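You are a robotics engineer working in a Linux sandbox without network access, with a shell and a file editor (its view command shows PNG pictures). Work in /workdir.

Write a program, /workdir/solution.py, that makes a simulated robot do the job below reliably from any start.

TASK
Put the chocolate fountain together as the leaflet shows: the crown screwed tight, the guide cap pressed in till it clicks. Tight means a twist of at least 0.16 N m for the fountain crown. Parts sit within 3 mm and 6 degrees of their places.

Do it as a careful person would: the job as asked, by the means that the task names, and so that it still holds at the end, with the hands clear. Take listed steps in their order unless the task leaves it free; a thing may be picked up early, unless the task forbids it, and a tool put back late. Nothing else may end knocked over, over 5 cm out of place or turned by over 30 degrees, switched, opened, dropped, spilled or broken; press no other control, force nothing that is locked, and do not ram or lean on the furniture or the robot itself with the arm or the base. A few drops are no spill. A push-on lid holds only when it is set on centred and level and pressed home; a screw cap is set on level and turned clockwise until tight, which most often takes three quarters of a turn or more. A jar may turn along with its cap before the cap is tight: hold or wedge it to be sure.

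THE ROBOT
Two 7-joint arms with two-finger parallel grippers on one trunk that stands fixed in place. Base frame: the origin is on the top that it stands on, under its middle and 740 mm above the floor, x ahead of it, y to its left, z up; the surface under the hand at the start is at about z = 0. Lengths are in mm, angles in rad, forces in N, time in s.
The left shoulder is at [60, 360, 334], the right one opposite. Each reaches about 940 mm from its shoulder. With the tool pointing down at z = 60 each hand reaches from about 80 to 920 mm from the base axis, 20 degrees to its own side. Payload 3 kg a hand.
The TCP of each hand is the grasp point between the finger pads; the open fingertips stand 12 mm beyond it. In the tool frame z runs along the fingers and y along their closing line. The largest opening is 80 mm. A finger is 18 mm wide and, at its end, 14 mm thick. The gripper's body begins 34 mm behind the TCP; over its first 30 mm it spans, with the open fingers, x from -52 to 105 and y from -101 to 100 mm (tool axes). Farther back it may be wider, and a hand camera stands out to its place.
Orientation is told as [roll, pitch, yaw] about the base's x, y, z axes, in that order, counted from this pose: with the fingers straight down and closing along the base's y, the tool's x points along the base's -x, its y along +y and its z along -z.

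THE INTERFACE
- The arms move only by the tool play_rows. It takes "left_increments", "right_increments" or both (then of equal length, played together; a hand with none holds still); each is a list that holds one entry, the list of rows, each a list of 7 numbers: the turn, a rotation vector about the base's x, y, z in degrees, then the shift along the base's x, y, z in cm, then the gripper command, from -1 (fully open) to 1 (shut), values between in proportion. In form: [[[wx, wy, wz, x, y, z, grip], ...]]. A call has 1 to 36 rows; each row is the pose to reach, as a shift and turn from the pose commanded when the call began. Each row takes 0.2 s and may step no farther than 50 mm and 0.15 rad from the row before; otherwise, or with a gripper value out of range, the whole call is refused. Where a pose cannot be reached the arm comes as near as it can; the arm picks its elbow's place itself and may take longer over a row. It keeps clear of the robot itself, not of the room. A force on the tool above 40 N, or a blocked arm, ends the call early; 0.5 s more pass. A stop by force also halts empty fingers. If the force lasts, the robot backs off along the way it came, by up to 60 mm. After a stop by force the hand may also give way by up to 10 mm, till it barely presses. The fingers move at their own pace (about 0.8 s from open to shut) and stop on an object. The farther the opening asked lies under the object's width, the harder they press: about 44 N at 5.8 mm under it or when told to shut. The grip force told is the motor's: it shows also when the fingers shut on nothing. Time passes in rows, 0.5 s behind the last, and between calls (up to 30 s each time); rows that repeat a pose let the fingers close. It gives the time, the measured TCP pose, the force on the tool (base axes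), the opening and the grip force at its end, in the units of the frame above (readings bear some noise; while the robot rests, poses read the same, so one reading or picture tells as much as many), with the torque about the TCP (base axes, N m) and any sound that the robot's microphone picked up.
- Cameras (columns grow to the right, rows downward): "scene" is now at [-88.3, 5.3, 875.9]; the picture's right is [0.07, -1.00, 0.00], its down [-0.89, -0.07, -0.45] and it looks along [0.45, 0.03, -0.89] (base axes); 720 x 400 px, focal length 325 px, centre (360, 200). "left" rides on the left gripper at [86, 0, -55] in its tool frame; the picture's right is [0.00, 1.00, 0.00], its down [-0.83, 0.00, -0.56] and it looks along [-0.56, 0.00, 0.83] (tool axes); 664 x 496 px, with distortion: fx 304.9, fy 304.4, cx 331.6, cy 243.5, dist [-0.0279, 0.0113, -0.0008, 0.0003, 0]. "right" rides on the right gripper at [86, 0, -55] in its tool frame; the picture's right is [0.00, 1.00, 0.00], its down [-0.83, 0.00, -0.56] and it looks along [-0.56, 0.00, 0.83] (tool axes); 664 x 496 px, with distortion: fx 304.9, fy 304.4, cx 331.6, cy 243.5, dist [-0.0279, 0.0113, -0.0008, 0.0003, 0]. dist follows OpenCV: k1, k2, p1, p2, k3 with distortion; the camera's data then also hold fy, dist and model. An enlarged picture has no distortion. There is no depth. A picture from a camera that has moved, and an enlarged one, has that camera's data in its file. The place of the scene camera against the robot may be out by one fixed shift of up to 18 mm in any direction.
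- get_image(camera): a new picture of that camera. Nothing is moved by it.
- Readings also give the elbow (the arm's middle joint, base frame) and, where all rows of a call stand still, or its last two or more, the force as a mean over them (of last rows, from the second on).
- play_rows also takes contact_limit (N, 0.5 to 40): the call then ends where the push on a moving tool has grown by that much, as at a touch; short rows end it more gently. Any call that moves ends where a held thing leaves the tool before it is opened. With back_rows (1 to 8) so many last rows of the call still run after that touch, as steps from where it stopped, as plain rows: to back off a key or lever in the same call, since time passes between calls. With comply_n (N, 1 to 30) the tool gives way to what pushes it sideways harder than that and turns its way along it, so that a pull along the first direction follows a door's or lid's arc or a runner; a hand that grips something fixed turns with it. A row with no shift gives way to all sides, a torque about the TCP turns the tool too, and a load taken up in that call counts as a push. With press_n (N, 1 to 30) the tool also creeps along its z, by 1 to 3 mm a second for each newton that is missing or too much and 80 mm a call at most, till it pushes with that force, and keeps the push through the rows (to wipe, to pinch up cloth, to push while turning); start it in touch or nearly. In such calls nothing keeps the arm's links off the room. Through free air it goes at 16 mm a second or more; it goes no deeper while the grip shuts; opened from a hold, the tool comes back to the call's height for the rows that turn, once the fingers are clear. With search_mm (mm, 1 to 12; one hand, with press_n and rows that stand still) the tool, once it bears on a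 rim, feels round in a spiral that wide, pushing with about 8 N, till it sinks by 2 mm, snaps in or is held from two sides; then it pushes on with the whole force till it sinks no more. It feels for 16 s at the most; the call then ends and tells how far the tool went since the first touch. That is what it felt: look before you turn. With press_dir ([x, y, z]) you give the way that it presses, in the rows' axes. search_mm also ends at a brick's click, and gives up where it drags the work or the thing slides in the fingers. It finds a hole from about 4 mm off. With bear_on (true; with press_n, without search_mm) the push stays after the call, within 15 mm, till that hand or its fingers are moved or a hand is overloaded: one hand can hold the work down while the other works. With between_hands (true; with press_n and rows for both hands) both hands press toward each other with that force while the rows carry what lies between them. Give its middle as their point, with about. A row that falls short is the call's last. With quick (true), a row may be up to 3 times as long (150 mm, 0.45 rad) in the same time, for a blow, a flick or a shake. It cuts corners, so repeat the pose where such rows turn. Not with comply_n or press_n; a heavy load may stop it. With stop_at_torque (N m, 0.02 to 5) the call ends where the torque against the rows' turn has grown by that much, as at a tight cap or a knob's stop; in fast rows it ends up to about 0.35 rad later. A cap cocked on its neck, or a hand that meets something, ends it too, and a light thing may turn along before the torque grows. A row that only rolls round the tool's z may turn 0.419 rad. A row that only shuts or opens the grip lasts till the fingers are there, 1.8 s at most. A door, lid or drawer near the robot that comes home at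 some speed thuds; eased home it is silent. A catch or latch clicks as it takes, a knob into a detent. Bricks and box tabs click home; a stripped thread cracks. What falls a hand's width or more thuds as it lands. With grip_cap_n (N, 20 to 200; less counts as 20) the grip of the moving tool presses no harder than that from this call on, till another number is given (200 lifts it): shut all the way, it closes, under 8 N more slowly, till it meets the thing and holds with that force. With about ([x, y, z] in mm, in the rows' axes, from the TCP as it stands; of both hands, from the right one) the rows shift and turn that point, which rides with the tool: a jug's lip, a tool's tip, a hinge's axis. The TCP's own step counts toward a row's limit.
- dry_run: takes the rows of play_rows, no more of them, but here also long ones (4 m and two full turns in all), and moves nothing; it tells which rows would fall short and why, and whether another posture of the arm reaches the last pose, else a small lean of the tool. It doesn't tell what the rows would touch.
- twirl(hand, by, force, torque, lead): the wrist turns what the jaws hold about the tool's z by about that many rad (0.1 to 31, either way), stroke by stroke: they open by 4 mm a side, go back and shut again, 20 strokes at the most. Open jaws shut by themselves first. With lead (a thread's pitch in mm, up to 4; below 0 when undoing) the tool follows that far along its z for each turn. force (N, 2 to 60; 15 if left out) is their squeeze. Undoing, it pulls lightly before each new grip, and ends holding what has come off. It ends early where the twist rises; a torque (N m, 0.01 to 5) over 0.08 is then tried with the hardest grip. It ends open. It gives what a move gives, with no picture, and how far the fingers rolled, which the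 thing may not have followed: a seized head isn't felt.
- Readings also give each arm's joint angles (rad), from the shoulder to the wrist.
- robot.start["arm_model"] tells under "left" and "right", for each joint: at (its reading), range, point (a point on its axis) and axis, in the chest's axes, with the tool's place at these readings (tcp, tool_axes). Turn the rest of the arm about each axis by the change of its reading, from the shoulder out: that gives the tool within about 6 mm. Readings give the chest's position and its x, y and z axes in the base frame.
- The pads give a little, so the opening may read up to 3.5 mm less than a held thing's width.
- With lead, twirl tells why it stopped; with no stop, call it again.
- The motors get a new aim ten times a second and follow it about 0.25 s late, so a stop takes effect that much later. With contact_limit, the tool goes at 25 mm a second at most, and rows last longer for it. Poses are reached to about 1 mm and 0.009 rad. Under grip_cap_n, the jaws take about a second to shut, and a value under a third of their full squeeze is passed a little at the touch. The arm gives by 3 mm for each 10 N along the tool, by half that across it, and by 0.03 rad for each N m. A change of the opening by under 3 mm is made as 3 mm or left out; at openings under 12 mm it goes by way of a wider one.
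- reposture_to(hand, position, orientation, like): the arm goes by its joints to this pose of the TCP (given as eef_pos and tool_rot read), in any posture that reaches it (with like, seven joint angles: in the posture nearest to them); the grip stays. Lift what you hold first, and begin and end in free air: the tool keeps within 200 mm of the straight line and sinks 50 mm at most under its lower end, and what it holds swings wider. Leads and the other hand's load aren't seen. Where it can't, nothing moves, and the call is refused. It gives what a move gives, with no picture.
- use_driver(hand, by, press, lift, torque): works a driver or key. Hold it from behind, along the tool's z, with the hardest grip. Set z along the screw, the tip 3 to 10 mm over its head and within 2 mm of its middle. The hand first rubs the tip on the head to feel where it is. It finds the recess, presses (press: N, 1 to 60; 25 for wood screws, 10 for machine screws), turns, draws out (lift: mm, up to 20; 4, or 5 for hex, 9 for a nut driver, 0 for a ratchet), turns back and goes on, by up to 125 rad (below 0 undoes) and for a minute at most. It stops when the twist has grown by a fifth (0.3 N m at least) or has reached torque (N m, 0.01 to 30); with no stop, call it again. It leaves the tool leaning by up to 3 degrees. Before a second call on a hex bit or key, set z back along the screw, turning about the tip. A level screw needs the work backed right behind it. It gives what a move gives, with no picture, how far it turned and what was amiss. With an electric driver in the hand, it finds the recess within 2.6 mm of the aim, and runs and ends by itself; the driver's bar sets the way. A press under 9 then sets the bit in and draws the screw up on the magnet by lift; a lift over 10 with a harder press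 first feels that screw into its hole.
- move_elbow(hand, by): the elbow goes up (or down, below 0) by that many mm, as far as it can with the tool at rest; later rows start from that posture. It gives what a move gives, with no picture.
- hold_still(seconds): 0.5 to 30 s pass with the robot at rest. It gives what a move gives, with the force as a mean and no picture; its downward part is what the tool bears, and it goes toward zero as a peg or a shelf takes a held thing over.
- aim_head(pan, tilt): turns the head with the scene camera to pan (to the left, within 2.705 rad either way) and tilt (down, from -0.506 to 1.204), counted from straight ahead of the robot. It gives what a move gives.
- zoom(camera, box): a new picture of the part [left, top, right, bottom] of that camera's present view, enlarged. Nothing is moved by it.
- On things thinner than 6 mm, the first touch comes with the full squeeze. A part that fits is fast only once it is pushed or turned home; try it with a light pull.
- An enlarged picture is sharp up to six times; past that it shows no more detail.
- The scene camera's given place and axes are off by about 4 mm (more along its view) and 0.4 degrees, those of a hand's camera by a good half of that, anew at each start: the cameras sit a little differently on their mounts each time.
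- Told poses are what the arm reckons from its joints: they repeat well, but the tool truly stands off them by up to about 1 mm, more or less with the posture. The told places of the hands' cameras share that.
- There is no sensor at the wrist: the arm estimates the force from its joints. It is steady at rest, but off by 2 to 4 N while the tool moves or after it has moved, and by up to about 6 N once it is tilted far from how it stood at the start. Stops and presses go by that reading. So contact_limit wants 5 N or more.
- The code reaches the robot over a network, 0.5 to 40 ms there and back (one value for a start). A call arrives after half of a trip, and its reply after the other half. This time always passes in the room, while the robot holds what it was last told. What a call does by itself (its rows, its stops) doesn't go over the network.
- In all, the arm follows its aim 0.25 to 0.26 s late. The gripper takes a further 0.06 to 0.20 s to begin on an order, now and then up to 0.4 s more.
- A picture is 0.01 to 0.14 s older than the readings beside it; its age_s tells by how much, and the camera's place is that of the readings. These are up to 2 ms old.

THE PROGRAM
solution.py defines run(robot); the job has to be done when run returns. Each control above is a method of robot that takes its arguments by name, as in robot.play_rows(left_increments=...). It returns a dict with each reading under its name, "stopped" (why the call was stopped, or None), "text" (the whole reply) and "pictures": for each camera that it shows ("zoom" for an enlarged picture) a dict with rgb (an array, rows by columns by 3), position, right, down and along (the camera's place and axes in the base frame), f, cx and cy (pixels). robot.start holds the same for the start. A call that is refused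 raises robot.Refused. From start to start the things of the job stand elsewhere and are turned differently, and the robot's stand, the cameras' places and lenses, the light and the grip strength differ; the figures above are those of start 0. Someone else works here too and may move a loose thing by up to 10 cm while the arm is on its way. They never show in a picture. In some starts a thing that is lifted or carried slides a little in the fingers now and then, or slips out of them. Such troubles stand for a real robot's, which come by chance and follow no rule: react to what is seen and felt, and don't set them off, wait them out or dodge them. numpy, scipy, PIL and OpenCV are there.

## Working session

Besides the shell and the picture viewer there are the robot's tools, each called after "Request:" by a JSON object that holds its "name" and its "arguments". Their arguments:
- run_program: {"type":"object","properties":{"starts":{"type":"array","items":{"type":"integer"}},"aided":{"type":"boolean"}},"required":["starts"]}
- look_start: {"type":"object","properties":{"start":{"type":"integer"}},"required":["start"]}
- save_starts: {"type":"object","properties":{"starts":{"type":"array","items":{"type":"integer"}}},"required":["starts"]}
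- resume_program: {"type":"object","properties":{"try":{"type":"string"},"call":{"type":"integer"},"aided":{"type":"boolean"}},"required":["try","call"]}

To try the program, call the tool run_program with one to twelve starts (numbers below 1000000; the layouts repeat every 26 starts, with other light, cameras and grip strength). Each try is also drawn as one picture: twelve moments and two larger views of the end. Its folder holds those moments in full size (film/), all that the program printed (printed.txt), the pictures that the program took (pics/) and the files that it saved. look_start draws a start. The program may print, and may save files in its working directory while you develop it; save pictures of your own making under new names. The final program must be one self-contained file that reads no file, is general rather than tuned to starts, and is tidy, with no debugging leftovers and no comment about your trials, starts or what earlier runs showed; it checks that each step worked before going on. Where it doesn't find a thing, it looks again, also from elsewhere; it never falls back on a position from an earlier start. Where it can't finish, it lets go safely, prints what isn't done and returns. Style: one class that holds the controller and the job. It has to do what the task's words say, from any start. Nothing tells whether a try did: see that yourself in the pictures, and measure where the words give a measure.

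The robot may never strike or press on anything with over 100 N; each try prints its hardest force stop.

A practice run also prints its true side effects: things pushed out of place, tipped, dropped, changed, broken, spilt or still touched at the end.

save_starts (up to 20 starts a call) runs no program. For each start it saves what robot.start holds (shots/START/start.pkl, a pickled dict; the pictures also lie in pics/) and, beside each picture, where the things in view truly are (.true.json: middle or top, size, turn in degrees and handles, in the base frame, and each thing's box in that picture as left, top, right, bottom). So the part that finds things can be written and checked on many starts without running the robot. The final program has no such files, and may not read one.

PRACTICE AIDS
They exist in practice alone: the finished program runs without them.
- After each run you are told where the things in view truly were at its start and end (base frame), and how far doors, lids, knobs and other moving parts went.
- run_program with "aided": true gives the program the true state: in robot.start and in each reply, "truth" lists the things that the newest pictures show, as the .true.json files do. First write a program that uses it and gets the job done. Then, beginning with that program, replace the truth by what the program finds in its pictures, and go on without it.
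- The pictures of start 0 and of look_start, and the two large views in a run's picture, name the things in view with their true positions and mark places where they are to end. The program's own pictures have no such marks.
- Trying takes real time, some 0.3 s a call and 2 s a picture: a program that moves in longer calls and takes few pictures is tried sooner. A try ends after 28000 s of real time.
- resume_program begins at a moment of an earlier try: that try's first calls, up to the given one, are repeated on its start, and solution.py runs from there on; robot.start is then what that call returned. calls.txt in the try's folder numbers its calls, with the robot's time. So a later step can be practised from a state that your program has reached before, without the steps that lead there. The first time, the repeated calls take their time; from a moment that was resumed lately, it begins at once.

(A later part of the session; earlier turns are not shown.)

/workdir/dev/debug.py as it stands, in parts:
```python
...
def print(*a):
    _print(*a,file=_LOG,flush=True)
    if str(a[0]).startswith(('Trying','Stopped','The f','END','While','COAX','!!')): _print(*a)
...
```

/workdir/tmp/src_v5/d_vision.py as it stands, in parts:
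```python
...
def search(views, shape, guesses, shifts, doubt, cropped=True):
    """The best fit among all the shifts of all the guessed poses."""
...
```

```bash
cd /workdir && sed -n 1,140p runs/035_start107/log.txt | cut -c1-260
```

```text
stock #8 base[483 -61] coup? auge[454 -249] tube[417 -322] larg[444 256] spac[452 -414] midd[408 123] spac[635 -187] smal[627 96] crow[547 217] cap[546 289] real 143
inspect #10 t46 base [472.7 -56.5 18.2] tilt 0.0 yaw -1.3 m[0.96]  ERR [-2.3 2.5 6.2] tilt 0.0 TOP [] yaw -0.3
inspect #12 t53 base [473.7 -62.0 18.5] tilt 0.0 yaw -1.6 m[0.97]  ERR [-1.3 -3.0 6.5] tilt 0.0 TOP [] yaw -0.6
inspect #14 t58 base [478.9 -61.3 18.2] tilt 0.0 yaw -2.3 m[0.93]  ERR [3.9 -2.3 6.2] tilt 0.0 TOP [] yaw -1.3
lens error right [3.42 1.73 -6.31]
stock #16 base[476 -59] coup[595 -74]? auge[445 -243] tube[410 -319] larg[437 259] spac[445 -412] midd[400 125] spac[626 -183] smal[617 97] crow[538 218] cap[539 291] real 275
inspect #18 t73 base [475.7 -58.9 12.1] tilt 0.0 yaw -1.2 m[0.97]  ERR [0.7 0.1 0.1] tilt 0.0 TOP [] yaw -0.2
stock #20 base[476 -59] coup[604 -57] auge[445 -243] tube[410 -319] larg[437 259] spac[445 -412] midd[400 125] spac[623 -183] smal[617 96] crow[537 218] cap[539 291] real 316
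   reaches right [608 -60 28] [-0.30 0.21 -0.93] roll -1.2 True
   reaches right [609 -58 29] [-0.36 0.05 -0.93] roll -1.7 True
   reaches right [609 -57 29] [-0.37 -0.00 -0.93] roll -1.9 True
   reaches right [608 -60 29] [-0.40 0.28 -0.88] roll -1.2 True
inspect #26 t86 coupling [604.9 -57.9 11.8] tilt 0.0 yaw -7.8 m[0.92]  ERR [0.9 0.1 -6.2] tilt 0.0 yaw 0.2
   reaches right [609 -61 28] [-0.30 0.21 -0.93] roll -1.2 True
   reaches right [610 -59 28] [-0.36 0.05 -0.93] roll -1.7 True
   reaches right [610 -58 28] [-0.36 -0.00 -0.93] roll -1.9 True
grasp right cost 8.2 tool tilt 0.12 roll -1.9 lean 0.12 room 8 strain 0.4 elbow [320.0, -318.1, 526.9] q [0.0 0.7 0.4 1.8 -0.4 0.7 -1.8]
top #35 t99 base [475.9 -59.4 12.1] tilt 0.0 yaw -1.0 m[0.90]  ERR [0.9 -0.4 0.1] tilt 0.0 TOP [] yaw -0.0
hold #36 t99 coupling [514.4 -54.0 123.0] tilt 0.5 yaw -91.3 m[0.89]  ERR [0.4 -0.1 -6.0] tilt 0.0 yaw -0.3
    in hand [-3.9 -0.5 15.3] was [-3.7 -0.0 15.1] axis [-6.5 0.0] gap 20.4
   #40 {'contact_limit': 7} pos [476.7, -64.8, 98.6] F [0.7, 1.1, 0.6] T [-0.1, -0.02, 0.43] gap 20.4 touch []
release #40 at -0.3 over seat tilt 0.00 F [0.7, 1.1, 0.6]
seat -0.3 #45 t111 coupling [476.0 -59.5 83.9] tilt 0.3 yaw -91.2 m[0.92]  ERR [0.0 -0.5 -6.1] tilt 0.0 yaw -0.2
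stock #47 foun[476 -59] auge[444 -242] tube[408 -316] larg[437 259] spac[445 -412] midd[400 125] spac[625 -181] smal[617 96] crow[537 218] cap[539 291] real 447
inspect #50 t119 auger [444.1 -243.1 11.1] tilt 0.0 yaw -88.7 m[0.95]  ERR [0.1 0.9 -0.9] tilt 0.0 yaw 0.3
grasp right cost 0.2 tool tilt 0.00 roll -0.8 lean 0.00 room 22 strain 0.0 elbow [77.9, -336.0, 659.0] q [0.0 -0.2 0.3 2.7 0.1 0.6 -1.6]
top #56 t131 base [476.0 -59.2 12.1] tilt 0.0 yaw -1.3 m[0.86]  ERR [1.0 -0.2 0.1] tilt 0.0 TOP [] yaw -0.3
hold #58 t131 auger [438.7 -68.8 122.6] tilt 0.8 yaw -91.1 m[0.90]  ERR [-0.1 0.1 -0.4] tilt 0.0 yaw -0.1
    in hand [0.8 -0.1 100.8] was [0.1 0.3 100.9] axis [-0.4 -0.1] gap 21.3
   #62 {'contact_limit': 7} pos [476.8, -59.7, 198.1] F [0.2, 0.4, -0.1] T [-0.04, 0.02, 0.28] gap 21.3 touch []
release #62 at -0.8 over seat tilt 0.01 F [0.2, 0.4, -0.1]
seat -1.0 #68 t144 auger [476.1 -58.8 97.2] tilt 0.1 yaw -91.0 m[0.94]  ERR [0.1 0.3 -0.8] tilt 0.0 yaw -0.0
stock #70 foun[476 -59] tube[409 -316] larg[437 259] spac[444 -408] midd[400 125] spac[629 -181] smal[617 96] crow[537 218] cap[539 291] real 590
inspect #72 t152 tube [408.5 -316.6 11.4] tilt 0.0 yaw -0.0 m[0.94]  ERR [0.5 0.4 -0.6] tilt 0.0
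grasp right cost 0.5 tool tilt 0.00 roll 0.8 lean 0.00 room 106 strain 0.5 elbow [11.1, -314.0, 654.0] q [-0.2 -0.4 0.4 2.8 0.2 0.7 -0.2]
top #78 t162 base [476.8 -59.4 12.1] tilt 0.0 yaw -91.8 m[0.75]  ERR [1.8 -0.4 0.1] tilt 0.0 TOP [] yaw -0.8
hold #79 t162 tube [504.9 -103.9 231.4] tilt 2.1 yaw 28.9 m[0.61]  ERR [0.2 -0.4 10.3] tilt 1.0
    in hand [3.8 -0.2 137.2] was [0.2 -0.5 128.1] axis [-2.0 0.0] gap 29.1
   #83 {'contact_limit': 7} pos [476.7, -59.8, 254.6] F [0.2, 1.3, 1.4] T [-0.3, -0.05, 0.21] gap 28.6 touch []
   #84 {'contact_limit': 7} pos [476.5, -59.9, 255.1] F [-0.1, 1.4, 0.4] T [-0.17, -0.18, -0.03] gap 28.6 touch []
COAX at 47.7 above goal
!! #85 stopped in row 4 (right hand): it sank and bears again, or is held from two sides; the commanded pose is now the measured one
   #85 {'press_n': 8, 'search_mm': 3} pos [477.7, -61.8, 225.7] F [-1.4, 0.9, 0.1] T [-0.11, -0.24, 0.2] gap 28.6 stopped in row 4 (right hand): it sank and bears again, or is held from two sides; the commanded pose is now the measured one []
   #86 {'contact_limit': 7} pos [477.5, -61.8, 225.7] F [-2.0, 0.2, -1.3] T [-0.02, -0.27, 0.14] gap 28.6 touch []
   #87 {'contact_limit': 7} pos [477.5, -61.9, 225.9] F [-1.7, 0.2, -0.8] T [-0.02, -0.04, 0.07] gap 28.6 touch []
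   left 18.5
Trying again: the riser tube did not go on.
!! #88 thud
   #88 {} pos [477.5, -62.0, 392.8] F [0.0, 1.0, -2.5] T [-0.12, -0.02, 0.04] gap 28.6  ['heard: thud']
top #90 t187 base [476.8 -59.4 12.1] tilt 0.0 yaw -91.8 m[0.35]  ERR [0.8 -0.4 0.1] tilt 0.0 TOP [] yaw -0.8
stock #92 foun[477 -59]? tube[408 -317] larg[437 259] spac[444 -408] midd[401 125] spac[627 -183] smal[617 96] crow[537 218] cap[539 291] real 841
stock #98 foun[477 -58] tube[408 -317] larg[437 257] spac[444 -408] midd[401 126] spac[627 -181] smal[618 98] crow[539 218] cap[537 289] real 930
inspect #100 t219 base [476.4 -58.6 12.4] tilt 0.0 yaw 89.7 m[0.75]  ERR [0.4 0.4 0.4] tilt 0.0 TOP ['[14.4 9.4]'] yaw 0.7
top #102 t224 base [476.4 -58.6 12.4] tilt 0.0 yaw 89.8 m[0.56]  ERR [0.4 0.4 0.4] tilt 0.0 TOP [] yaw 0.8
hold #103 t224 tube [468.7 3.1 248.4] tilt 9.5 yaw 30.0 m[0.46]  ERR [-4.2 -4.1 12.4] tilt 23.0
    in hand [-26.6 -0.8 130.4] was [3.8 -0.2 137.2] axis [7.2 0.4] gap 28.6
   #107 {'contact_limit': 7} pos [469.3, -64.9, 244.2] F [0.4, 0.9, -0.1] T [-0.15, -0.04, 0.27] gap 28.6 touch []
   #108 {'contact_limit': 7} pos [469.5, -64.8, 244.1] F [0.6, 1.0, 0.1] T [-0.09, -0.07, 0.19] gap 28.6 touch []
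COAX at 41.0 above goal
   #110 {'contact_limit': 7} pos [471.0, -63.3, 236.4] F [-0.1, 0.7, 1.7] T [-0.07, 0.01, 0.12] gap 28.6 touch []
   #111 {'contact_limit': 7} pos [471.0, -63.3, 236.3] F [-0.2, 0.8, 1.1] T [-0.07, -0.1, 0.25] gap 28.6 touch []
   left 33.2
Trying again: the riser tube did not go on.
top #114 t258 base [476.4 -58.6 12.4] tilt 0.0 yaw 88.9 m[0.55]  ERR [0.4 0.4 0.4] tilt 0.0 TOP [] yaw -0.1
hold #115 t258 tube [507.2 -102.1 231.8] tilt 2.6 yaw 29.7 m[0.60]  ERR [0.4 0.1 8.7] tilt 5.0
    in hand [-25.0 -0.8 138.1] was [-26.6 -0.8 130.4] axis [9.8 0.6] gap 28.6
   #117 {'contact_limit': 7} pos [476.8, -59.8, 241.2] F [-0.1, 0.1, 1.5] T [-0.02, -0.15, 0.36] gap 28.6 touch []
   #118 {'contact_limit': 7} pos [476.5, -59.8, 241.2] F [0.3, 0.4, 1.1] T [-0.07, -0.06, 0.31] gap 28.6 touch []
COAX at 30.5 above goal
   #120 {'contact_limit': 7} pos [476.7, -58.5, 238.2] F [0.9, 0.8, 0.5] T [0.02, 0.03, 0.2] gap 28.6 touch []
   #121 {'contact_limit': 7} pos [476.8, -58.5, 238.3] F [0.8, 1.0, 0.1] T [-0.14, 0.16, 0.17] gap 28.6 touch []
   left 27.6
Trying again: the riser tube did not go on.
top #124 t292 base [476.2 -58.7 12.4] tilt 0.0 yaw 88.7 m[0.57]  ERR [0.2 0.3 0.4] tilt 0.0 TOP [] yaw -0.3
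hold #125 t292 tube [510.9 -97.6 232.5] tilt 3.5 yaw 29.0 m[0.84]  ERR [-0.2 0.1 -0.7] tilt 3.0
    in hand [-30.9 -0.3 144.8] was [-25.0 -0.8 138.1] axis [13.4 0.1] gap 28.6
release #127 at -1.1 over seat tilt 0.00 F [-0.1, 1.2, 0.1]
seat -0.5 #132 t306 tube [476.0 -59.0 71.8] tilt 0.3 yaw 29.4 m[0.89]  ERR [0.9 -0.3 -0.2] tilt 0.0
stock #134 foun[476 -59] larg[437 257] spac[444 -408] midd[401 125] spac[627 -181] smal[618 98] crow[539 218] cap[538 290] real 1642
inspect #136 t313 large tier [437.0 256.0 11.8] tilt 0.0 yaw 0.0 m[0.92]  ERR [0.0 0.0 -0.7] tilt 0.0
grasp right cost 0.0 tool tilt 0.00 roll 0.8 lean 0.00 room 41 strain 0.0 elbow [274.9, -153.9, 467.9] q [0.6 0.9 0.5 1.4 -0.5 0.9 0.3]
top #142 t323 base [475.2 -59.5 12.4] tilt 0.0 yaw 90.9 m[0.76]  ERR [-0.8 -0.5 0.4] tilt 0.0 TOP ['[0.2 -0.5]'] yaw 1.9
hold #143 t323 large tier [417.7 3.5 240.1] tilt 0.4 yaw -16.3 m[0.86]  ERR [0.6 -0.5 -0.4] tilt 0.0
    in hand [-0.1 -0.4 34.0] was [-0.2 0.2 34.1] axis [0.2 -0.3] gap 35.3
release #147 at 64.2 over seat tilt 0.01 F [0.1, 0.7, 0.2]
seat -0.6 #152 t335 large tier [476.0 -59.5 98.8] tilt 0.2 yaw -16.2 m[0.96]  ERR [0.0 0.4 0.3] tilt 0.0
stock #154 foun[475 -60] spac[444 -408] midd[401 125] spac[629 -180] smal[618 98] crow[539 218] cap[538 290] real 1786
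inspect #156 t341 spacer [442.3 -408.0 11.7] tilt 0.0 yaw -0.0 m[0.94]  ERR [0.3 -0.0 -0.3] tilt 0.0
grasp right cost 0.0 tool tilt 0.00 roll 0.8 lean 0.00 room 71 strain 0.0 elbow [184.1, -393.2, 633.9] q [-0.4 0.2 0.3 2.8 -0.2 0.2 0.1]
!! #161 stopped in row 5 (right hand): the held thing left the tool; the commanded pose is now the measured one
   #161 {} pos [490.0, -310.2, 81.2] F [-0.1, 0.8, 0.2] T [-0.09, 0.02, 0.15] gap 0.0 stopped in row 5 (right hand): the held thing left the tool; the commanded pose is now the measured one []
Trying again: the spacer slipped out.
stock #165 foun[475 -60] spac[468 -366] midd[401 125] spac[628 -181] smal[618 98] crow[539 218] cap[538 290] real 1860
inspect #167 t358 spacer [467.6 -366.1 10.3] tilt 0.2 yaw -0.0 m[0.29]  ERR [-76.4 18.8 -1.7] tilt 0.0
Trying again: the spacer is not where it was.
stock #171 foun[475 -60] spac[551 -386] midd[401 125] spac[628 -181] smal[618 98] crow[539 218] cap[538 290] real 1904
inspect #173 t369 spacer [549.0 -386.1 11.7] tilt 0.0 yaw 0.0 m[0.93]  ERR [-0.0 -0.1 -0.3] tilt 0.0
grasp right cost 0.0 tool tilt 0.00 roll 0.8 lean 0.00 room 100 strain 0.0 elbow [239.1, -407.0, 603.0] q [-0.4 0.4 0.3 2.4 -0.3 0.4 0.2]
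top #179 t379 base [475.6 -60.0 12.4] tilt 0.0 yaw 90.8 m[0.68]  ERR [-0.4 -1.0 0.4] tilt 0.0 TOP ['[0.6 -1.0]'] yaw 1.8
hold #180 t379 spacer [507.2 -94.3 237.5] tilt 0.2 yaw 46.0 m[0.93]  ERR [0.2 -0.3 -0.5] tilt 0.0
    in hand [0.2 -0.4 22.5] was [0.2 0.0 19.1] axis [0.2 -0.1] gap 36.1
release #184 at 41.2 over seat tilt 0.00 F [-0.3, 0.5, 0.2]
seat -0.3 #189 t390 spacer [475.9 -59.7 134.0] tilt 0.3 yaw 46.3 m[0.96]  ERR [0.9 0.3 0.0] tilt 0.0
stock #191 foun[476 -60] midd[401 125] spac[628 -181] smal[616 97] crow[541 219] cap[540 292] real 2049
inspect #193 t396 middle tier [400.2 123.9 11.8] tilt 0.0 yaw -0.0 m[0.90]  ERR [0.2 -0.1 -0.7] tilt 0.0
grasp right cost 0.0 tool tilt 0.00 roll 0.8 lean 0.00 room 28 strain 0.0 elbow [281.9, -250.1, 546.0] q [0.2 0.7 0.7 2.0 -0.7 0.7 0.4]
top #199 t405 base [475.4 -59.3 12.4] tilt 0.0 yaw 90.7 m[0.81]  ERR [-0.6 -0.3 0.4] tilt 0.0 TOP ['[0.4 -0.3]'] yaw 1.7
hold #200 t405 middle tier [426.6 -3.5 239.9] tilt 0.2 yaw -14.1 m[0.86]  ERR [0.5 -0.5 -0.6] tilt 0.0
    in hand [-0.2 -0.3 35.7] was [0.2 0.0 35.1] axis [0.2 -0.1] gap 35.0
release #203 at 24.3 over seat tilt 0.00 F [-0.3, 1.4, -0.3]
seat 1.7 #208 t416 middle tier [476.1 -59.5 139.0] tilt 0.6 yaw -14.0 m[0.92]  ERR [0.1 -0.3 -0.5] tilt 1.0
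stock #210 foun[475 -59] spac[622 -182] smal[618 94] crow[541 219] cap[540 292] real 2177
inspect #212 t423 spacer [624.0 -183.5 11.7] tilt 0.0 yaw -0.0 m[0.96]  ERR [-0.0 -0.5 -0.3] tilt 0.0
grasp right cost 0.0 tool tilt 0.00 roll -0.9 lean 0.00 room 31 strain 0.0 elbow [307.2, -391.0, 544.8] q [-0.3 0.6 0.6 2.0 -0.6 0.6 -1.3]
top #218 t432 base [476.1 -59.4 12.4] tilt 0.0 yaw 92.0 m[0.72]  ERR [0.1 -0.4 0.4] tilt 0.0 TOP ['[1.1 -0.4]'] yaw 3.0
hold #219 t432 spacer [511.4 -28.2 240.9] tilt 0.4 yaw 15.6 m[0.95]  ERR [0.4 -0.2 -0.1] tilt 0.0
    in hand [-0.2 -0.3 19.4] was [0.1 0.0 19.3] axis [0.3 -0.0] gap 37.0
release #223 at 4.8 over seat tilt 0.00 F [0.3, 1.2, -1.6]
seat 1.7 #228 t443 spacer [475.5 -59.4 174.0] tilt 0.6 yaw 15.6 m[0.92]  ERR [0.5 -0.3 0.0] tilt 1.0
stock #230 foun[476 -59] smal[618 97] crow[539 219] cap[537 292] real 2297
inspect #232 t450 small tier [618.0 96.5 11.8] tilt 0.0 yaw 0.0 m[0.88]  ERR [-0.0 -0.5 -0.7] tilt 0.0
grasp right cost 0.0 tool tilt 0.00 roll 0.8 lean 0.00 room 25 strain 0.0 elbow [333.9, -243.0, 468.0] q [0.3 0.9 0.6 1.4 -0.6 0.9 0.3]
top #238 t460 base [476.3 -59.2 12.4] tilt 0.0 yaw 92.2 m[0.63]  ERR [0.3 -0.2 0.4] tilt 0.0 TOP ['[1.3 -0.2]'] yaw 3.2
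hold #239 t460 small tier [434.0 -12.3 240.0] tilt 0.2 yaw 2.2 m[0.83]  ERR [-0.1 -0.3 -0.5] tilt 0.0
    in hand [0.5 -0.3 31.8] was [0.5 0.0 32.0] axis [0.2 -0.1] gap 34.7
   #241 {'contact_limit': 7} pos [475.9, -58.7, 211.0] F [0.3, 0.5, 0.4] T [-0.2, 0.05, 0.32] gap 34.2 touch []
   #242 {'contact_limit': 7} pos [476.1, -58.7, 211.0] F [-0.3, -0.1, 0.4] T [-0.08, -0.06, 0.29] gap 34.2 touch []
release #242 at 3.9 over seat tilt 0.01 F [-0.3, -0.1, 0.4]
seat 4.0 #247 t471 small tier [475.9 -58.9 179.4] tilt 0.5 yaw 2.1 m[0.84]  ERR [-0.0 0.1 -0.1] tilt 1.0
   #254 {'press_n': 9} pos [476.7, -58.2, 202.3] F [-1.0, -1.4, 9.4] T [0.0, 0.18, 0.11] gap 44.5  []
   wring [182.0 44.0 9.0] {} -> [177.9 4.9]
   #260 {'press_n': 9} pos [477.2, -59.1, 201.8] F [-3.0, 1.2, 8.5] T [-0.2, 0.07, 0.22] gap 44.8  []
   wring [177.9 44.0 9.0] {} -> [177.4 4.9]
seat -0.2 #264 t501 small tier [476.8 -58.9 175.2] tilt 0.2 yaw 2.1 m[0.85]  ERR [-0.2 0.1 0.7] tilt 0.0
stock #266 foun[476 -59] crow[539 218] cap[538 291] real 2688
inspect #268 t506 crown [538.2 216.7 11.8] tilt 0.0 yaw 0.0 m[0.92]  ERR [0.2 -0.3 -0.2] tilt 0.0
grasp right cost 0.1 tool tilt 0.00 roll 0.8 lean 0.00 room 33 strain 0.0 elbow [294.0, -159.1, 441.0] q [0.6 1.0 0.4 1.2 -0.4 1.0 0.2]
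top #274 t516 base [476.9 -58.7 12.4] tilt 0.0 yaw 92.5 m[0.75]  ERR [0.9 0.3 0.4] tilt 0.0 TOP ['[0.9 -0.7]'] yaw 3.5
hold #275 t516 crown [443.4 -17.4 240.9] tilt 0.3 yaw -12.8 m[0.92]  ERR [0.3 -0.4 -0.1] tilt 0.0
    in hand [-0.3 -0.4 24.1] was [0.1 0.0 24.0] axis [0.3 -0.1] gap 48.4
```

View /workdir/runs/035_start107/film.png

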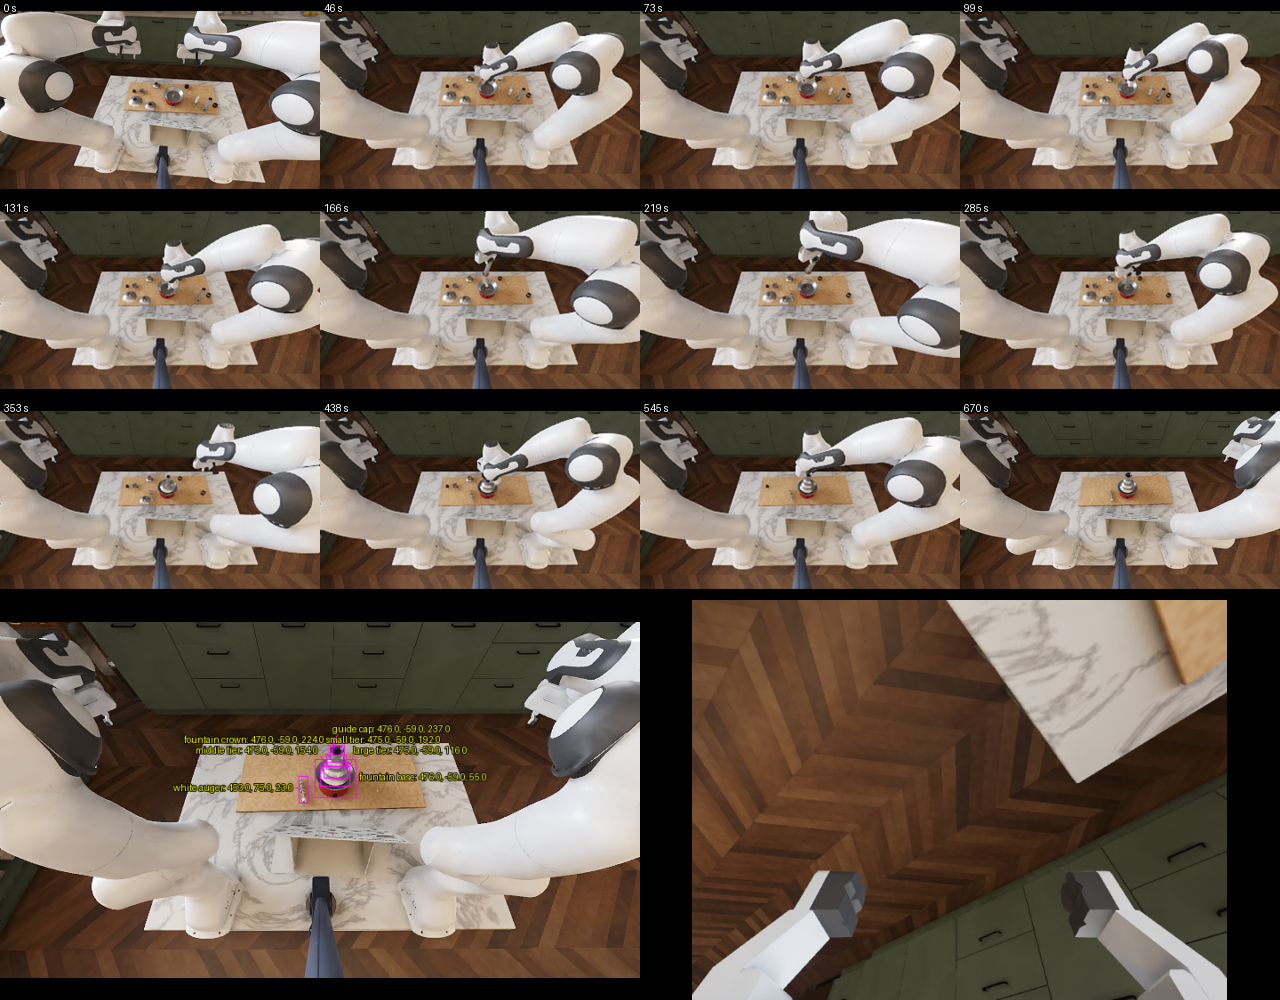

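```bash
cd /workdir && cat > tmp/slides.py <<'E'
import glob,re
import numpy as np
n=0
for f in sorted(glob.glob('runs/03[0-9]_start*/log.txt')):
    L=open(f).read().split('\n')
    for i,l in enumerate(L):
        if l.startswith('hold') and i+1<len(L) and 'in hand' in L[i+1]:
            n+=1
            m=re.search(r'in hand \[(.*?)\] was \[(.*?)\]',L[i+1]); a,b=[np.array(x.split(),float) for x in m.groups()]
            mm=float(re.search(r'm\[(.*?)\]',l).group(1))
            e=re.search(r'ERR \[(.*?)\]',l); e=np.array(e.group(1).split(),float) if e else np.zeros(3)
            if np.linalg.norm(a-b)>1.8 or mm<0.78:
                print(f.split('/')[1],l[:130],'|',L[i+1].strip()[8:])
print(n)
E
python3 tmp/slides.py; grep -h "slipped" runs/03[0-9]_start*/log.txt | sort | uniq -c
```

```text
030_start52 hold #314 t560 cap [482.4 -40.7 249.1] tilt 0.1 yaw -34.2 m[0.77]  ERR [0.4 0.2 -0.4] tilt 0.0 | [-0.0 -0.2 31.8] was [-0.4 -0.2 31.7] axis [0.2 0.2] gap 16.8
030_start61 hold #318 t567 cap [470.0 -23.1 247.6] tilt 0.3 yaw -45.6 m[0.86]  ERR [-1.0 -1.0 -0.9] tilt 0.0 | [-0.8 -0.8 33.3] was [0.2 0.1 32.1] axis [0.3 0.0] gap 16.8
030_start67 hold #29 t77 coupling [667.7 -299.0 118.6] tilt 5.5 yaw 93.1 m[0.76]  ERR [-1.7 1.0 -5.4] tilt 6.0 yaw 0.1 | [0.7 0.2 14.5] was [0.1 0.1 14.7] axis [0.3 -0.1] gap 20.4
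034_start110 hold #59 t116 coupling [523.0 -62.1 122.4] tilt 0.5 yaw -1.1 m[0.76]  ERR [-1.0 -1.1 -6.6] tilt 0.0 yaw -0.1 | [0.1 0.2 15.1] was [0.5 0.1 14.7] axis [-0.0 -0.4] gap 20.8
034_start110 hold #234 t398 small tier [545.3 17.3 240.2] tilt 0.1 yaw -25.3 m[0.74]  ERR [-0.7 -0.7 -0.3] tilt 0.0 | [-0.2 -1.1 32.5] was [-0.2 0.1 32.5] axis [-0.1 -0.3] gap 34.4
034_start118 hold #168 t311 middle tier [347.2 30.7 240.8] tilt 2.3 yaw -14.1 m[0.64]  ERR [1.7 -0.7 2.3] tilt 0.0 | [2.4 0.8 34.3] was [-0.2 -0.1 34.9] axis [-2.5 -0.2] gap 34.6
035_start107 hold #79 t162 tube [504.9 -103.9 231.4] tilt 2.1 yaw 28.9 m[0.61]  ERR [0.2 -0.4 10.3] tilt 1.0 | [3.8 -0.2 137.2] was [0.2 -0.5 128.1] axis [-2.0 0.0] gap 29.1
035_start107 hold #103 t224 tube [468.7 3.1 248.4] tilt 9.5 yaw 30.0 m[0.46]  ERR [-4.2 -4.1 12.4] tilt 23.0 | [-26.6 -0.8 130.4] was [3.8 -0.2 137.2] axis [7.2 0.4] gap 28.6
035_start107 hold #115 t258 tube [507.2 -102.1 231.8] tilt 2.6 yaw 29.7 m[0.60]  ERR [0.4 0.1 8.7] tilt 5.0 | [-25.0 -0.8 138.1] was [-26.6 -0.8 130.4] axis [9.8 0.6] gap 28.6
035_start107 hold #125 t292 tube [510.9 -97.6 232.5] tilt 3.5 yaw 29.0 m[0.84]  ERR [-0.2 0.1 -0.7] tilt 3.0 | [-30.9 -0.3 144.8] was [-25.0 -0.8 138.1] axis [13.4 0.1] gap 28.6
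035_start107 hold #180 t379 spacer [507.2 -94.3 237.5] tilt 0.2 yaw 46.0 m[0.93]  ERR [0.2 -0.3 -0.5] tilt 0.0 | [0.2 -0.4 22.5] was [0.2 0.0 19.1] axis [0.2 -0.1] gap 36.1
035_start119 hold #29 t93 coupling [628.3 -232.6 121.8] tilt 5.8 yaw 91.6 m[0.71]  ERR [-1.0 0.4 -6.2] tilt 6.0 yaw -0.4 | [0.0 0.5 14.3] was [-0.4 -0.0 14.4] axis [-0.0 0.1] gap 20.4
035_start122 hold #174 t330 small tier [496.1 -132.2 238.8] tilt 0.5 yaw 1.8 m[0.76]  ERR [-0.1 -1.1 -0.7] tilt 0.0 | [0.5 -0.1 32.7] was [0.4 -0.2 32.1] axis [0.4 0.4] gap 34.4
035_start122 hold #186 t360 small tier [494.5 -133.3 237.0] tilt 0.4 yaw -0.0 m[0.74]  ERR [-0.4 -0.4 -0.5] tilt 1.0 | [0.5 0.2 35.8] was [0.5 -0.1 32.7] axis [0.1 0.3] gap 34.0
035_start122 hold #197 t390 small tier [421.5 -27.7 235.1] tilt 1.0 yaw -3.1 m[0.81]  ERR [-0.3 -0.5 -0.4] tilt 1.0 | [1.2 -0.4 40.2] was [0.5 0.2 35.8] axis [-0.6 0.1] gap 34.0
231
      2 Trying again: the auger slipped out.
      2 Trying again: the crown slipped out.
      2 Trying again: the guide cap slipped out.
      2 Trying again: the large tier slipped out.
      1 Trying again: the middle tier slipped out.
      1 Trying again: the riser tube slipped out.
      4 Trying again: the spacer slipped out.
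```

```bash
cd /workdir && grep -n -A32 "^inspect.*small tier" runs/035_start122/log.txt | cut -c1-230 | head -60; grep -h "^top" runs/03[45]_start*/log.txt | awk '{for(i=1;i<=NF;i++) if($i ~ /^m\[/) printf "%s ", substr($i,3,4)} NR%10==0{print ""}' | head -20
```

```text
70:inspect #167 t320 small tier [641.2 61.2 12.2] tilt 0.0 yaw -0.0 m[0.82]  ERR [0.2 -0.8 -0.3] tilt 0.0
71-grasp right cost 0.0 tool tilt 0.00 roll 0.8 lean 0.00 room 40 strain 0.0 elbow [317.0, -227.0, 485.1] q [0.4 0.8 0.3 1.5 -0.3 0.9 0.1]
72-top #173 t330 base [456.4 -81.7 12.0] tilt 0.0 yaw -14.8 m[0.64]  ERR [-0.6 -0.7 0.0] tilt 0.0 TOP ['[-0.6 -0.7]'] yaw 6.2
73-hold #174 t330 small tier [496.1 -132.2 238.8] tilt 0.5 yaw 1.8 m[0.76]  ERR [-0.1 -1.1 -0.7] tilt 0.0
74-    in hand [0.5 -0.1 32.7] was [0.4 -0.2 32.1] axis [0.4 0.4] gap 34.4
75-   #178 {'contact_limit': 7} pos [457.7, -81.1, 215.5] F [1.6, 0.7, 2.1] T [-0.2, 0.11, 0.04] gap 34.0 touch []
76-   #179 {'contact_limit': 7} pos [457.7, -81.1, 215.5] F [1.2, 0.0, 2.0] T [-0.16, 0.09, -0.05] gap 34.0 touch []
77-COAX at 9.8 above goal
78-   #181 {'contact_limit': 7} pos [455.5, -83.0, 215.7] F [4.4, -0.4, 1.0] T [0.06, 0.2, -0.17] gap 34.0 touch []
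79-   #182 {'contact_limit': 7} pos [455.9, -83.0, 215.6] F [3.4, -0.3, -0.6] T [0.07, 0.15, -0.02] gap 34.0 touch []
80-   left 9.9
81-Trying again: the small tier did not go on.
82-top #185 t360 base [457.1 -80.9 12.0] tilt 0.0 yaw -18.3 m[0.54]  ERR [0.1 0.1 0.0] tilt 0.0 TOP ['[0.1 0.1]'] yaw 2.7
83-hold #186 t360 small tier [494.5 -133.3 237.0] tilt 0.4 yaw -0.0 m[0.74]  ERR [-0.4 -0.4 -0.5] tilt 1.0
84-    in hand [0.5 0.2 35.8] was [0.5 -0.1 32.7] axis [0.1 0.3] gap 34.0
85-   #189 {'contact_limit': 7} pos [457.9, -81.4, 220.1] F [2.3, -1.3, -0.2] T [0.04, 0.18, -0.04] gap 34.0 touch []
86-   #190 {'contact_limit': 7} pos [457.9, -81.4, 220.1] F [2.4, -1.3, -0.7] T [0.02, 0.28, -0.08] gap 34.0 touch []
87-COAX at 11.3 above goal
88-   #192 {'contact_limit': 7} pos [456.2, -80.2, 220.0] F [5.0, -3.3, 1.5] T [0.24, 0.2, -0.04] gap 34.0 touch []
89-   #193 {'contact_limit': 7} pos [456.2, -80.5, 220.2] F [4.8, -2.6, 1.7] T [0.14, 0.18, 0.06] gap 34.0 touch []
90-   left 11.4
91-Trying again: the small tier did not go on.
92-top #196 t390 base [456.8 -81.6 12.0] tilt 0.0 yaw -18.2 m[0.59]  ERR [-0.2 -0.6 0.0] tilt 0.0 TOP ['[-0.2 -0.6]'] yaw 2.8
93-hold #197 t390 small tier [421.5 -27.7 235.1] tilt 1.0 yaw -3.1 m[0.81]  ERR [-0.3 -0.5 -0.4] tilt 1.0
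94-    in hand [1.2 -0.4 40.2] was [0.5 0.2 35.8] axis [-0.6 0.1] gap 34.0
95-   #201 {'contact_limit': 7} pos [457.6, -81.0, 219.5] F [0.8, 0.3, -1.1] T [-0.12, 0.12, 0.0] gap 34.0 touch []
96-   #202 {'contact_limit': 7} pos [457.6, -80.9, 219.5] F [0.2, 0.1, -0.8] T [-0.09, 0.04, 0.01] gap 34.0 touch []
97-release #202 at 4.3 over seat tilt 0.00 F [0.2, 0.1, -0.8]
98-seat 4.5 #207 t403 small tier [457.0 -81.2 179.5] tilt 0.2 yaw -3.4 m[0.81]  ERR [0.0 -0.2 -0.0] tilt 0.0
99-   #214 {'press_n': 9} pos [458.1, -81.5, 204.1] F [2.7, 2.1, 7.7] T [-0.07, 0.13, -0.01] gap 44.8  []
100-   wring [182.5 44.0 9.0] {} -> [180.1 4.9]
101-   #220 {'press_n': 9} pos [457.7, -81.2, 203.9] F [2.0, -0.5, 7.8] T [0.1, 0.17, -0.14] gap 44.8  []
102-   wring [180.1 44.0 9.0] {} -> [179.9 4.9]
0.92 0.94 0.71 0.70 0.77 0.81 0.70 0.64 0.73 0.89 
0.95 0.93 0.60 0.80 0.89 0.84 0.75 0.62 0.81 0.87 
0.91 0.83 0.69 0.80 0.73 0.85 0.87 0.76 0.72 0.83 
0.90 0.95 0.78 0.90 0.81 0.83 0.70 0.62 0.86 0.92 
0.90 0.86 0.75 0.35 0.56 0.55 0.57 0.76 0.68 0.81 
0.72 0.63 0.75 0.86 0.93 0.90 0.63 0.96 0.92 0.92 
0.81 0.90 0.94 0.85 0.90 0.88 0.88 0.89 0.87 0.87 
0.87 0.86 0.80 0.85 0.87 0.88 0.76 0.96 0.76 0.86 
0.82 0.64 0.54 0.59 0.90 0.79 0.91 0.89 0.78 0.81 
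0.78 0.87 0.63 0.64 0.77 0.78 0.91 0.90 0.70 0.89 
0.75 0.87 0.74 0.88 0.76 0.80 0.94 0.89 0.82 0.94 
0.82 0.82 0.84 0.79 0.79 0.88 0.94 0.93 0.95 0.97 
0.91 0.81 0.81 0.75 0.65 0.84 
```

```bash
cd /workdir && sed -n 1,69p runs/035_start122/log.txt | cut -c1-200 | grep -v "^stock\|^grasp"; sed -n 100,140p runs/035_start122/log.txt | cut -c1-200| grep -v "^stock\|^grasp"; cat dev/vz.py; ls runs/035_start122; ls runs/035_start122/pics | head
```

```text
inspect #10 t45 base [459.3 -79.3 10.3] tilt 0.0 yaw -21.2 m[0.91]  ERR [2.3 1.7 -1.7] tilt 0.0 TOP [] yaw -0.2
inspect #12 t51 base [455.0 -79.2 10.6] tilt 0.0 yaw -20.0 m[0.94]  ERR [-2.0 1.8 -1.4] tilt 0.0 TOP [] yaw 1.0
inspect #14 t57 base [454.8 -83.7 10.5] tilt 0.0 yaw -20.7 m[0.92]  ERR [-2.2 -2.7 -1.5] tilt 0.0 TOP [] yaw 0.3
lens error right [-1.86 2.50 1.53]
inspect #18 t67 base [457.3 -81.3 12.1] tilt 0.0 yaw -20.9 m[0.93]  ERR [0.3 -0.3 0.1] tilt 0.0 TOP [] yaw 0.1
inspect #23 t86 base [454.3 -82.5 10.1] tilt 0.0 yaw -21.2 m[0.93]  ERR [-2.7 -1.5 -1.9] tilt 0.0 TOP [] yaw -0.2
inspect #25 t92 base [454.7 -81.0 10.0] tilt 0.0 yaw -21.0 m[0.89]  ERR [-2.3 0.0 -2.0] tilt 0.0 TOP [] yaw 0.0
inspect #27 t98 base [456.2 -81.3 10.3] tilt 0.0 yaw -21.0 m[0.93]  ERR [-0.8 -0.3 -1.7] tilt 0.0 TOP [] yaw 0.0
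lens error left [0.89 -0.65 1.88]
inspect #29 t104 coupling [602.3 -34.1 12.2] tilt 0.0 yaw -43.1 m[0.86]  ERR [-1.7 -1.1 -5.8] tilt 0.0 yaw -0.1
top #35 t114 base [455.1 -82.2 12.0] tilt 0.0 yaw -21.0 m[0.87]  ERR [-1.9 -1.2 0.0] tilt 0.0 TOP [] yaw -0.0
hold #36 t114 coupling [490.3 -96.6 122.4] tilt 0.3 yaw -21.1 m[0.96]  ERR [-1.7 -1.6 -5.6] tilt 0.0 yaw -0.1
    in hand [-0.0 -1.1 14.7] was [-0.1 0.1 14.5] axis [-0.1 -0.2] gap 20.7
release #38 at -0.3 over seat tilt 0.00 F [-1.5, 0.1, 3.9]
seat -0.1 #43 t125 coupling [455.6 -82.2 83.9] tilt 0.2 yaw -21.0 m[0.91]  ERR [-1.4 -1.2 -6.1] tilt 0.0 yaw 0.0
inspect #48 t134 auger [432.9 -231.0 11.9] tilt 0.0 yaw -90.3 m[0.93]  ERR [-2.1 -1.0 -0.1] tilt 0.0 yaw -0.3
top #54 t146 base [455.1 -81.4 12.0] tilt 0.0 yaw -20.7 m[0.88]  ERR [-1.9 -0.4 -0.0] tilt 0.0 TOP [] yaw 0.3
hold #56 t146 auger [415.8 -85.0 123.0] tilt 0.4 yaw -22.4 m[0.93]  ERR [-1.6 -1.2 -0.0] tilt 1.0 yaw -2.4
    in hand [-0.1 0.0 101.4] was [-0.3 0.4 101.3] axis [0.3 -0.8] gap 21.8
   #60 {'contact_limit': 7} pos [456.6, -81.8, 199.2] F [0.5, -1.0, 0.9] T [0.22, -0.02, 0.01] gap 21.8 touch []
release #60 at -0.1 over seat tilt 0.00 F [0.5, -1.0, 0.9]
seat -1.2 #66 t158 auger [455.0 -81.1 96.8] tilt 0.6 yaw -19.9 m[0.93]  ERR [-2.0 -1.8 -1.2] tilt 0.0 yaw -0.9
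inspect #71 t171 tube [403.0 -341.5 11.3] tilt 0.0 yaw 0.0 m[0.91]  ERR [0.0 -0.5 -0.7] tilt 0.0
top #77 t182 base [457.0 -80.3 12.0] tilt 0.0 yaw -20.8 m[0.76]  ERR [-0.0 0.7 0.0] tilt 0.0 TOP [] yaw 0.2
hold #78 t182 tube [501.3 -103.4 240.1] tilt 0.5 yaw 24.9 m[0.83]  ERR [-0.1 0.2 -0.9] tilt 1.0
    in hand [-0.3 0.8 128.2] was [0.1 0.3 128.7] axis [-0.2 -0.3] gap 30.0
release #82 at -0.2 over seat tilt 0.00 F [1.9, -0.8, 1.6]
seat -0.3 #87 t198 tube [457.0 -80.3 71.7] tilt 0.3 yaw 24.8 m[0.90]  ERR [-0.1 0.4 -0.3] tilt 0.0
inspect #92 t210 large tier [446.9 320.1 12.1] tilt 0.0 yaw 0.0 m[0.87]  ERR [-1.1 -0.9 -0.4] tilt 0.0
top #98 t221 base [455.3 -81.8 12.0] tilt 0.0 yaw -18.9 m[0.96]  ERR [-1.7 -0.8 0.0] tilt 0.0 TOP ['[-1.7 -0.8]'] yaw 2.1
hold #99 t221 large tier [529.1 -35.9 239.6] tilt 0.6 yaw -50.7 m[0.91]  ERR [-1.8 -1.0 0.1] tilt 0.0
    in hand [-1.2 -1.2 35.1] was [-0.3 0.0 35.0] axis [-0.4 -0.2] gap 34.4
release #101 at 62.8 over seat tilt 0.01 F [0.4, -0.4, -0.7]
seat -0.2 #106 t231 large tier [454.8 -81.3 98.8] tilt 0.4 yaw -50.6 m[0.93]  ERR [-2.2 -0.4 0.3] tilt 0.0
inspect #111 t244 spacer [612.9 -208.7 11.7] tilt 0.0 yaw -0.0 m[0.90]  ERR [-0.1 -0.7 -0.3] tilt 0.0
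top #117 t253 base [456.6 -81.3 12.0] tilt 0.0 yaw -16.0 m[0.76]  ERR [-0.4 -0.3 0.0] tilt 0.0 TOP ['[-0.4 -0.3]'] yaw 5.0
hold #118 t253 spacer [486.9 -117.3 240.1] tilt 0.2 yaw 25.8 m[0.91]  ERR [-0.1 -0.3 0.1] tilt 0.0
    in hand [0.2 0.3 19.1] was [0.2 0.1 19.2] axis [0.4 -0.3] gap 36.3
release #122 at 43.6 over seat tilt 0.00 F [1.1, -1.4, -1.0]
seat -0.4 #127 t264 spacer [456.7 -81.0 133.6] tilt 0.4 yaw 25.7 m[0.95]  ERR [-0.4 -0.0 -0.4] tilt 0.0
inspect #131 t270 middle tier [430.4 134.6 11.8] tilt 0.0 yaw -0.0 m[0.88]  ERR [0.4 -0.4 -0.7] tilt 0.0
top #137 t279 base [456.7 -80.9 12.0] tilt 0.0 yaw -13.4 m[0.86]  ERR [-0.3 0.1 0.0] tilt 0.0 TOP ['[-0.3 0.1]'] yaw 7.6
hold #138 t279 middle tier [410.3 -22.0 240.1] tilt 0.3 yaw -16.1 m[0.85]  ERR [0.2 -1.0 -0.4] tilt 0.0
    in hand [0.3 -0.1 35.2] was [0.3 -0.1 35.3] axis [0.1 0.2] gap 34.8
release #140 at 24.7 over seat tilt 0.00 F [2.1, 0.9, -1.4]
seat 2.2 #145 t289 middle tier [457.2 -81.0 139.2] tilt 0.5 yaw -16.3 m[0.91]  ERR [0.2 -0.8 -0.3] tilt 1.0
inspect #149 t296 spacer [479.9 -219.6 11.7] tilt 0.0 yaw -0.0 m[0.93]  ERR [-0.1 -0.6 -0.3] tilt 0.0
top #155 t305 base [457.0 -81.8 12.0] tilt 0.0 yaw -13.4 m[0.82]  ERR [-0.0 -0.8 0.0] tilt 0.0 TOP ['[-0.0 -0.8]'] yaw 7.6
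hold #156 t305 spacer [502.7 -88.3 239.5] tilt 2.0 yaw 16.6 m[0.97]  ERR [-0.4 -0.6 -0.5] tilt 2.0
    in hand [-2.6 0.3 20.2] was [-2.4 0.1 19.2] axis [-5.0 -0.1] gap 36.3
release #158 at 4.9 over seat tilt 0.00 F [2.6, -0.6, 0.0]
seat 2.0 #163 t315 spacer [457.4 -80.9 174.0] tilt 0.4 yaw 16.5 m[0.90]  ERR [0.4 -0.9 0.0] tilt 1.0
   wring [182.5 44.0 9.0] {} -> [180.1 4.9]
   #220 {'press_n': 9} pos [457.7, -81.2, 203.9] F [2.0, -0.5, 7.8] T [0.1, 0.17, -0.14] gap 44.8  []
   wring [180.1 44.0 9.0] {} -> [179.9 4.9]
seat 1.7 #224 t434 small tier [456.1 -81.8 176.7] tilt 0.4 yaw -3.4 m[0.80]  ERR [-0.9 -0.9 -0.8] tilt 1.0
   #231 {'press_n': 9} pos [458.3, -81.1, 203.9] F [1.4, -0.5, 8.7] T [0.1, 0.13, -0.05] gap 44.8  []
   wring [179.7 44.0 9.0] {} -> [179.9 4.9]
   #237 {'press_n': 9} pos [458.3, -80.7, 202.0] F [1.7, -1.0, 9.6] T [0.03, 0.15, -0.02] gap 44.8  []
   wring [179.9 44.0 9.0] {} -> [178.0 4.9]
seat 0.0 #241 t464 small tier [456.6 -81.3 175.0] tilt 0.1 yaw -3.4 m[0.86]  ERR [-0.4 -0.3 0.5] tilt 0.0
inspect #245 t470 crown [520.2 177.5 11.9] tilt 0.0 yaw -0.0 m[0.89]  ERR [0.2 -0.5 -0.1] tilt 0.0
top #251 t480 base [456.7 -81.2 12.0] tilt 0.0 yaw -16.2 m[0.90]  ERR [-0.3 -0.2 0.0] tilt 0.0 TOP ['[-0.3 -1.2]'] yaw 4.8
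hold #252 t480 crown [417.7 -45.1 239.8] tilt 0.3 yaw -2.6 m[0.90]  ERR [-0.4 -0.1 -0.2] tilt 0.0
    in hand [0.0 0.1 24.4] was [0.3 -0.1 23.8] axis [0.2 0.3] gap 48.1
   #256 {'contact_limit': 7} pos [457.6, -80.7, 240.5] F [2.6, -1.1, -0.1] T [0.08, 0.21, 0.01] gap 48.1 touch []
   #257 {'contact_limit': 7} pos [457.4, -81.1, 240.5] F [3.4, 1.1, -2.3] T [-0.08, 0.21, -0.04] gap 48.1 touch []
release #257 at 5.1 over seat tilt 0.00 F [3.4, 1.1, -2.3]
seat 5.5 #262 t491 crown [457.1 -81.0 216.5] tilt 0.3 yaw -2.6 m[0.92]  ERR [0.1 -1.1 -0.5] tilt 0.0
   crown rel yaw 145
   #269 {'press_n': 11} pos [457.2, -81.2, 253.5] F [1.0, 0.0, 8.8] T [0.01, 0.27, -0.08] gap 35.9  []
   wring [230.5 36.0 11.0] {} -> [229.5 4.9]
   #273 {'press_n': 11} pos [457.6, -81.6, 252.2] F [4.6, -1.6, 9.6] T [-0.1, 0.54, -0.03] gap 35.9  []
   wring [229.5 36.0 11.0] {} -> [228.2 4.9]
   #279 {'press_n': 11} pos [457.3, -80.4, 250.8] F [0.4, -4.7, 12.1] T [-0.06, 0.3, -0.12] gap 36.3  []
   wring [228.2 36.0 11.0] {} -> [226.8 4.9]
   #285 {'press_n': 11} pos [458.0, -82.3, 250.0] F [4.5, -3.5, 11.4] T [-0.26, 0.35, -0.08] gap 35.9  []
   wring [226.8 36.0 11.0] {} -> [226.0 4.9]
   wring [226.0 36.0 30.0 1.5] {} -> [225.2 1.5]
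   #299 {'press_n': 30, 'stop_at_torque': 0.256} pos [456.7, -80.3, 249.3] F [2.7, -1.8, 1.0] T [0.0, 0.29, 0.04] gap 35.5 stopped in row 2 (right hand): the torque grew by the amount asked; the comma
   wring [225.2 36.0 30.0 1.5] {'stop_at_torque': 0.256} -> [225.3 0.1]
seat -0.2 #303 t557 crown [457.0 -81.5 210.8] tilt 0.3 yaw -2.6 m[0.87]  ERR [0.1 -0.6 -0.2] tilt 0.0
   crown rel yaw 145
inspect #308 t568 cap [557.2 343.9 11.5] tilt 0.0 yaw -0.0 m[0.96]  ERR [-0.8 -1.1 -1.0] tilt 0.0
top #314 t578 base [455.6 -82.2 12.0] tilt 0.0 yaw -11.9 m[0.79]  ERR [-1.4 -1.2 0.0] tilt 0.0 TOP ['[-1.4 -1.2]'] yaw 9.1
hold #315 t578 cap [488.2 -54.6 249.1] tilt 0.4 yaw -46.3 m[0.88]  ERR [-1.7 -1.5 -0.4] tilt 0.0
    in hand [-0.7 -1.6 32.0] was [-0.0 -0.1 32.3] axis [-0.4 0.5] gap 16.6
   #319 {'contact_limit': 7} pos [456.6, -80.7, 255.7] F [0.5, -1.1, 1.1] T [0.09, 0.37, -0.33] gap 16.6 touch []
release #320 at 0.4 over seat tilt 0.01 F [-0.1, -0.7, 4.5]
import json,glob,sys,time
exec(open('/workdir/src/a_geometry.py').read()+open('/workdir/src/b_shapes.py').read()+open('/workdir/src/c_parts.py').read()+open('/workdir/src/d_vision.py').read())
def load(path):
    path=path[:-4] if path.endswith('.png') else path
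    j=json.load(open(path+'.json')); rgb=cv2.imread(path+'.png')[:,:,::-1]
    return Record(rgb=np.float32(rgb),eye=np.array(j['position']),axes=np.column_stack([j['right'],j['down'],j['along']]),focal=j['f'],centre=np.array([j['cx'],j['cy']])-0.5,solids=[],known=[],traced=[],fields={},blurred={},path=path)
def truth(s):
    T={}
    for f in glob.glob(f'/workdir/shots/{s%26}/pics/*.true.json'):
        j=json.load(open(f)); L=j if isinstance(j,list) else j['things']
        for t in L: T[(t['name'],tuple(t['centre']))]=t
    return list(T.values())
NAMES={'base':BASE,'coupling':COUPLING,'auger':AUGER,'tube':TUBE,'large':LARGE,'middle':MIDDLE,'small':SMALL,'spacer':SPACER,'crown':CROWN,'cap':CAP}
def draw(view,items,gamma=0.8,scale=1,n=300):
    im=np.ascontiguousarray((255*(view.rgb[:,:,::-1]/255)**gamma).astype(np.uint8))
    if scale!=1: im=cv2.resize(im,None,fx=scale,fy=scale,interpolation=cv2.INTER_CUBIC)
    for shape,where in items:
        o=outline(view,shape,where,n)
        for p,r in zip(o.pixels,o.rim): cv2.circle(im,tuple(int(x) for x in np.round(((p+0.5)*scale-0.5)*16)),12,(0,255,0) if r else (255,0,255),-1,cv2.LINE_AA,4)
    return im
def sheet(ims,cols,out='/workdir/tmp/s.png',scale=1):
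    h=max(i.shape[0] for i in ims); w=max(i.shape[1] for i in ims)
    ims=[np.pad(i,((0,h-i.shape[0]),(0,w-i.shape[1]),(0,0))) for i in ims]
    while len(ims)%cols: ims.append(ims[0]*0)
    im=np.vstack([np.hstack(ims[r:r+cols]) for r in range(0,len(ims),cols)])
    cv2.imwrite(out,cv2.resize(im,None,fx=scale,fy=scale,interpolation=cv2.INTER_AREA) if scale!=1 else im)
def pic(run,call,err=None):
    d='/workdir/runs/'+run; calls=[int(l.split()[0]) for l in open(d+'/calls.txt') if l.split()[-1]=='zoom']
    F=sorted(glob.glob(d+'/pics/*zoom.png'),key=lambda f:int(f.split('/')[-1].split('_')[0])); v=load(F[calls.index(call)])
    if err is not None: v.eye-=v.axes@np.linalg.inv(np.array([[0,1,0],[-0.83,0,-0.56],[-0.56,0,0.83]]).T)@err
    return v
STACK=[BASE]
for _s in STEPS: STACK.append(stacked(STACK[-1],_s[0],_s[3]))
calls.txt
film
film.png
log.txt
pics
printed.txt
solution.py
000_left.json
000_left.png
000_right.json
000_right.png
000_scene.json
000_scene.png
005_scene.json
005_scene.png
006_zoom.json
006_zoom.png
```

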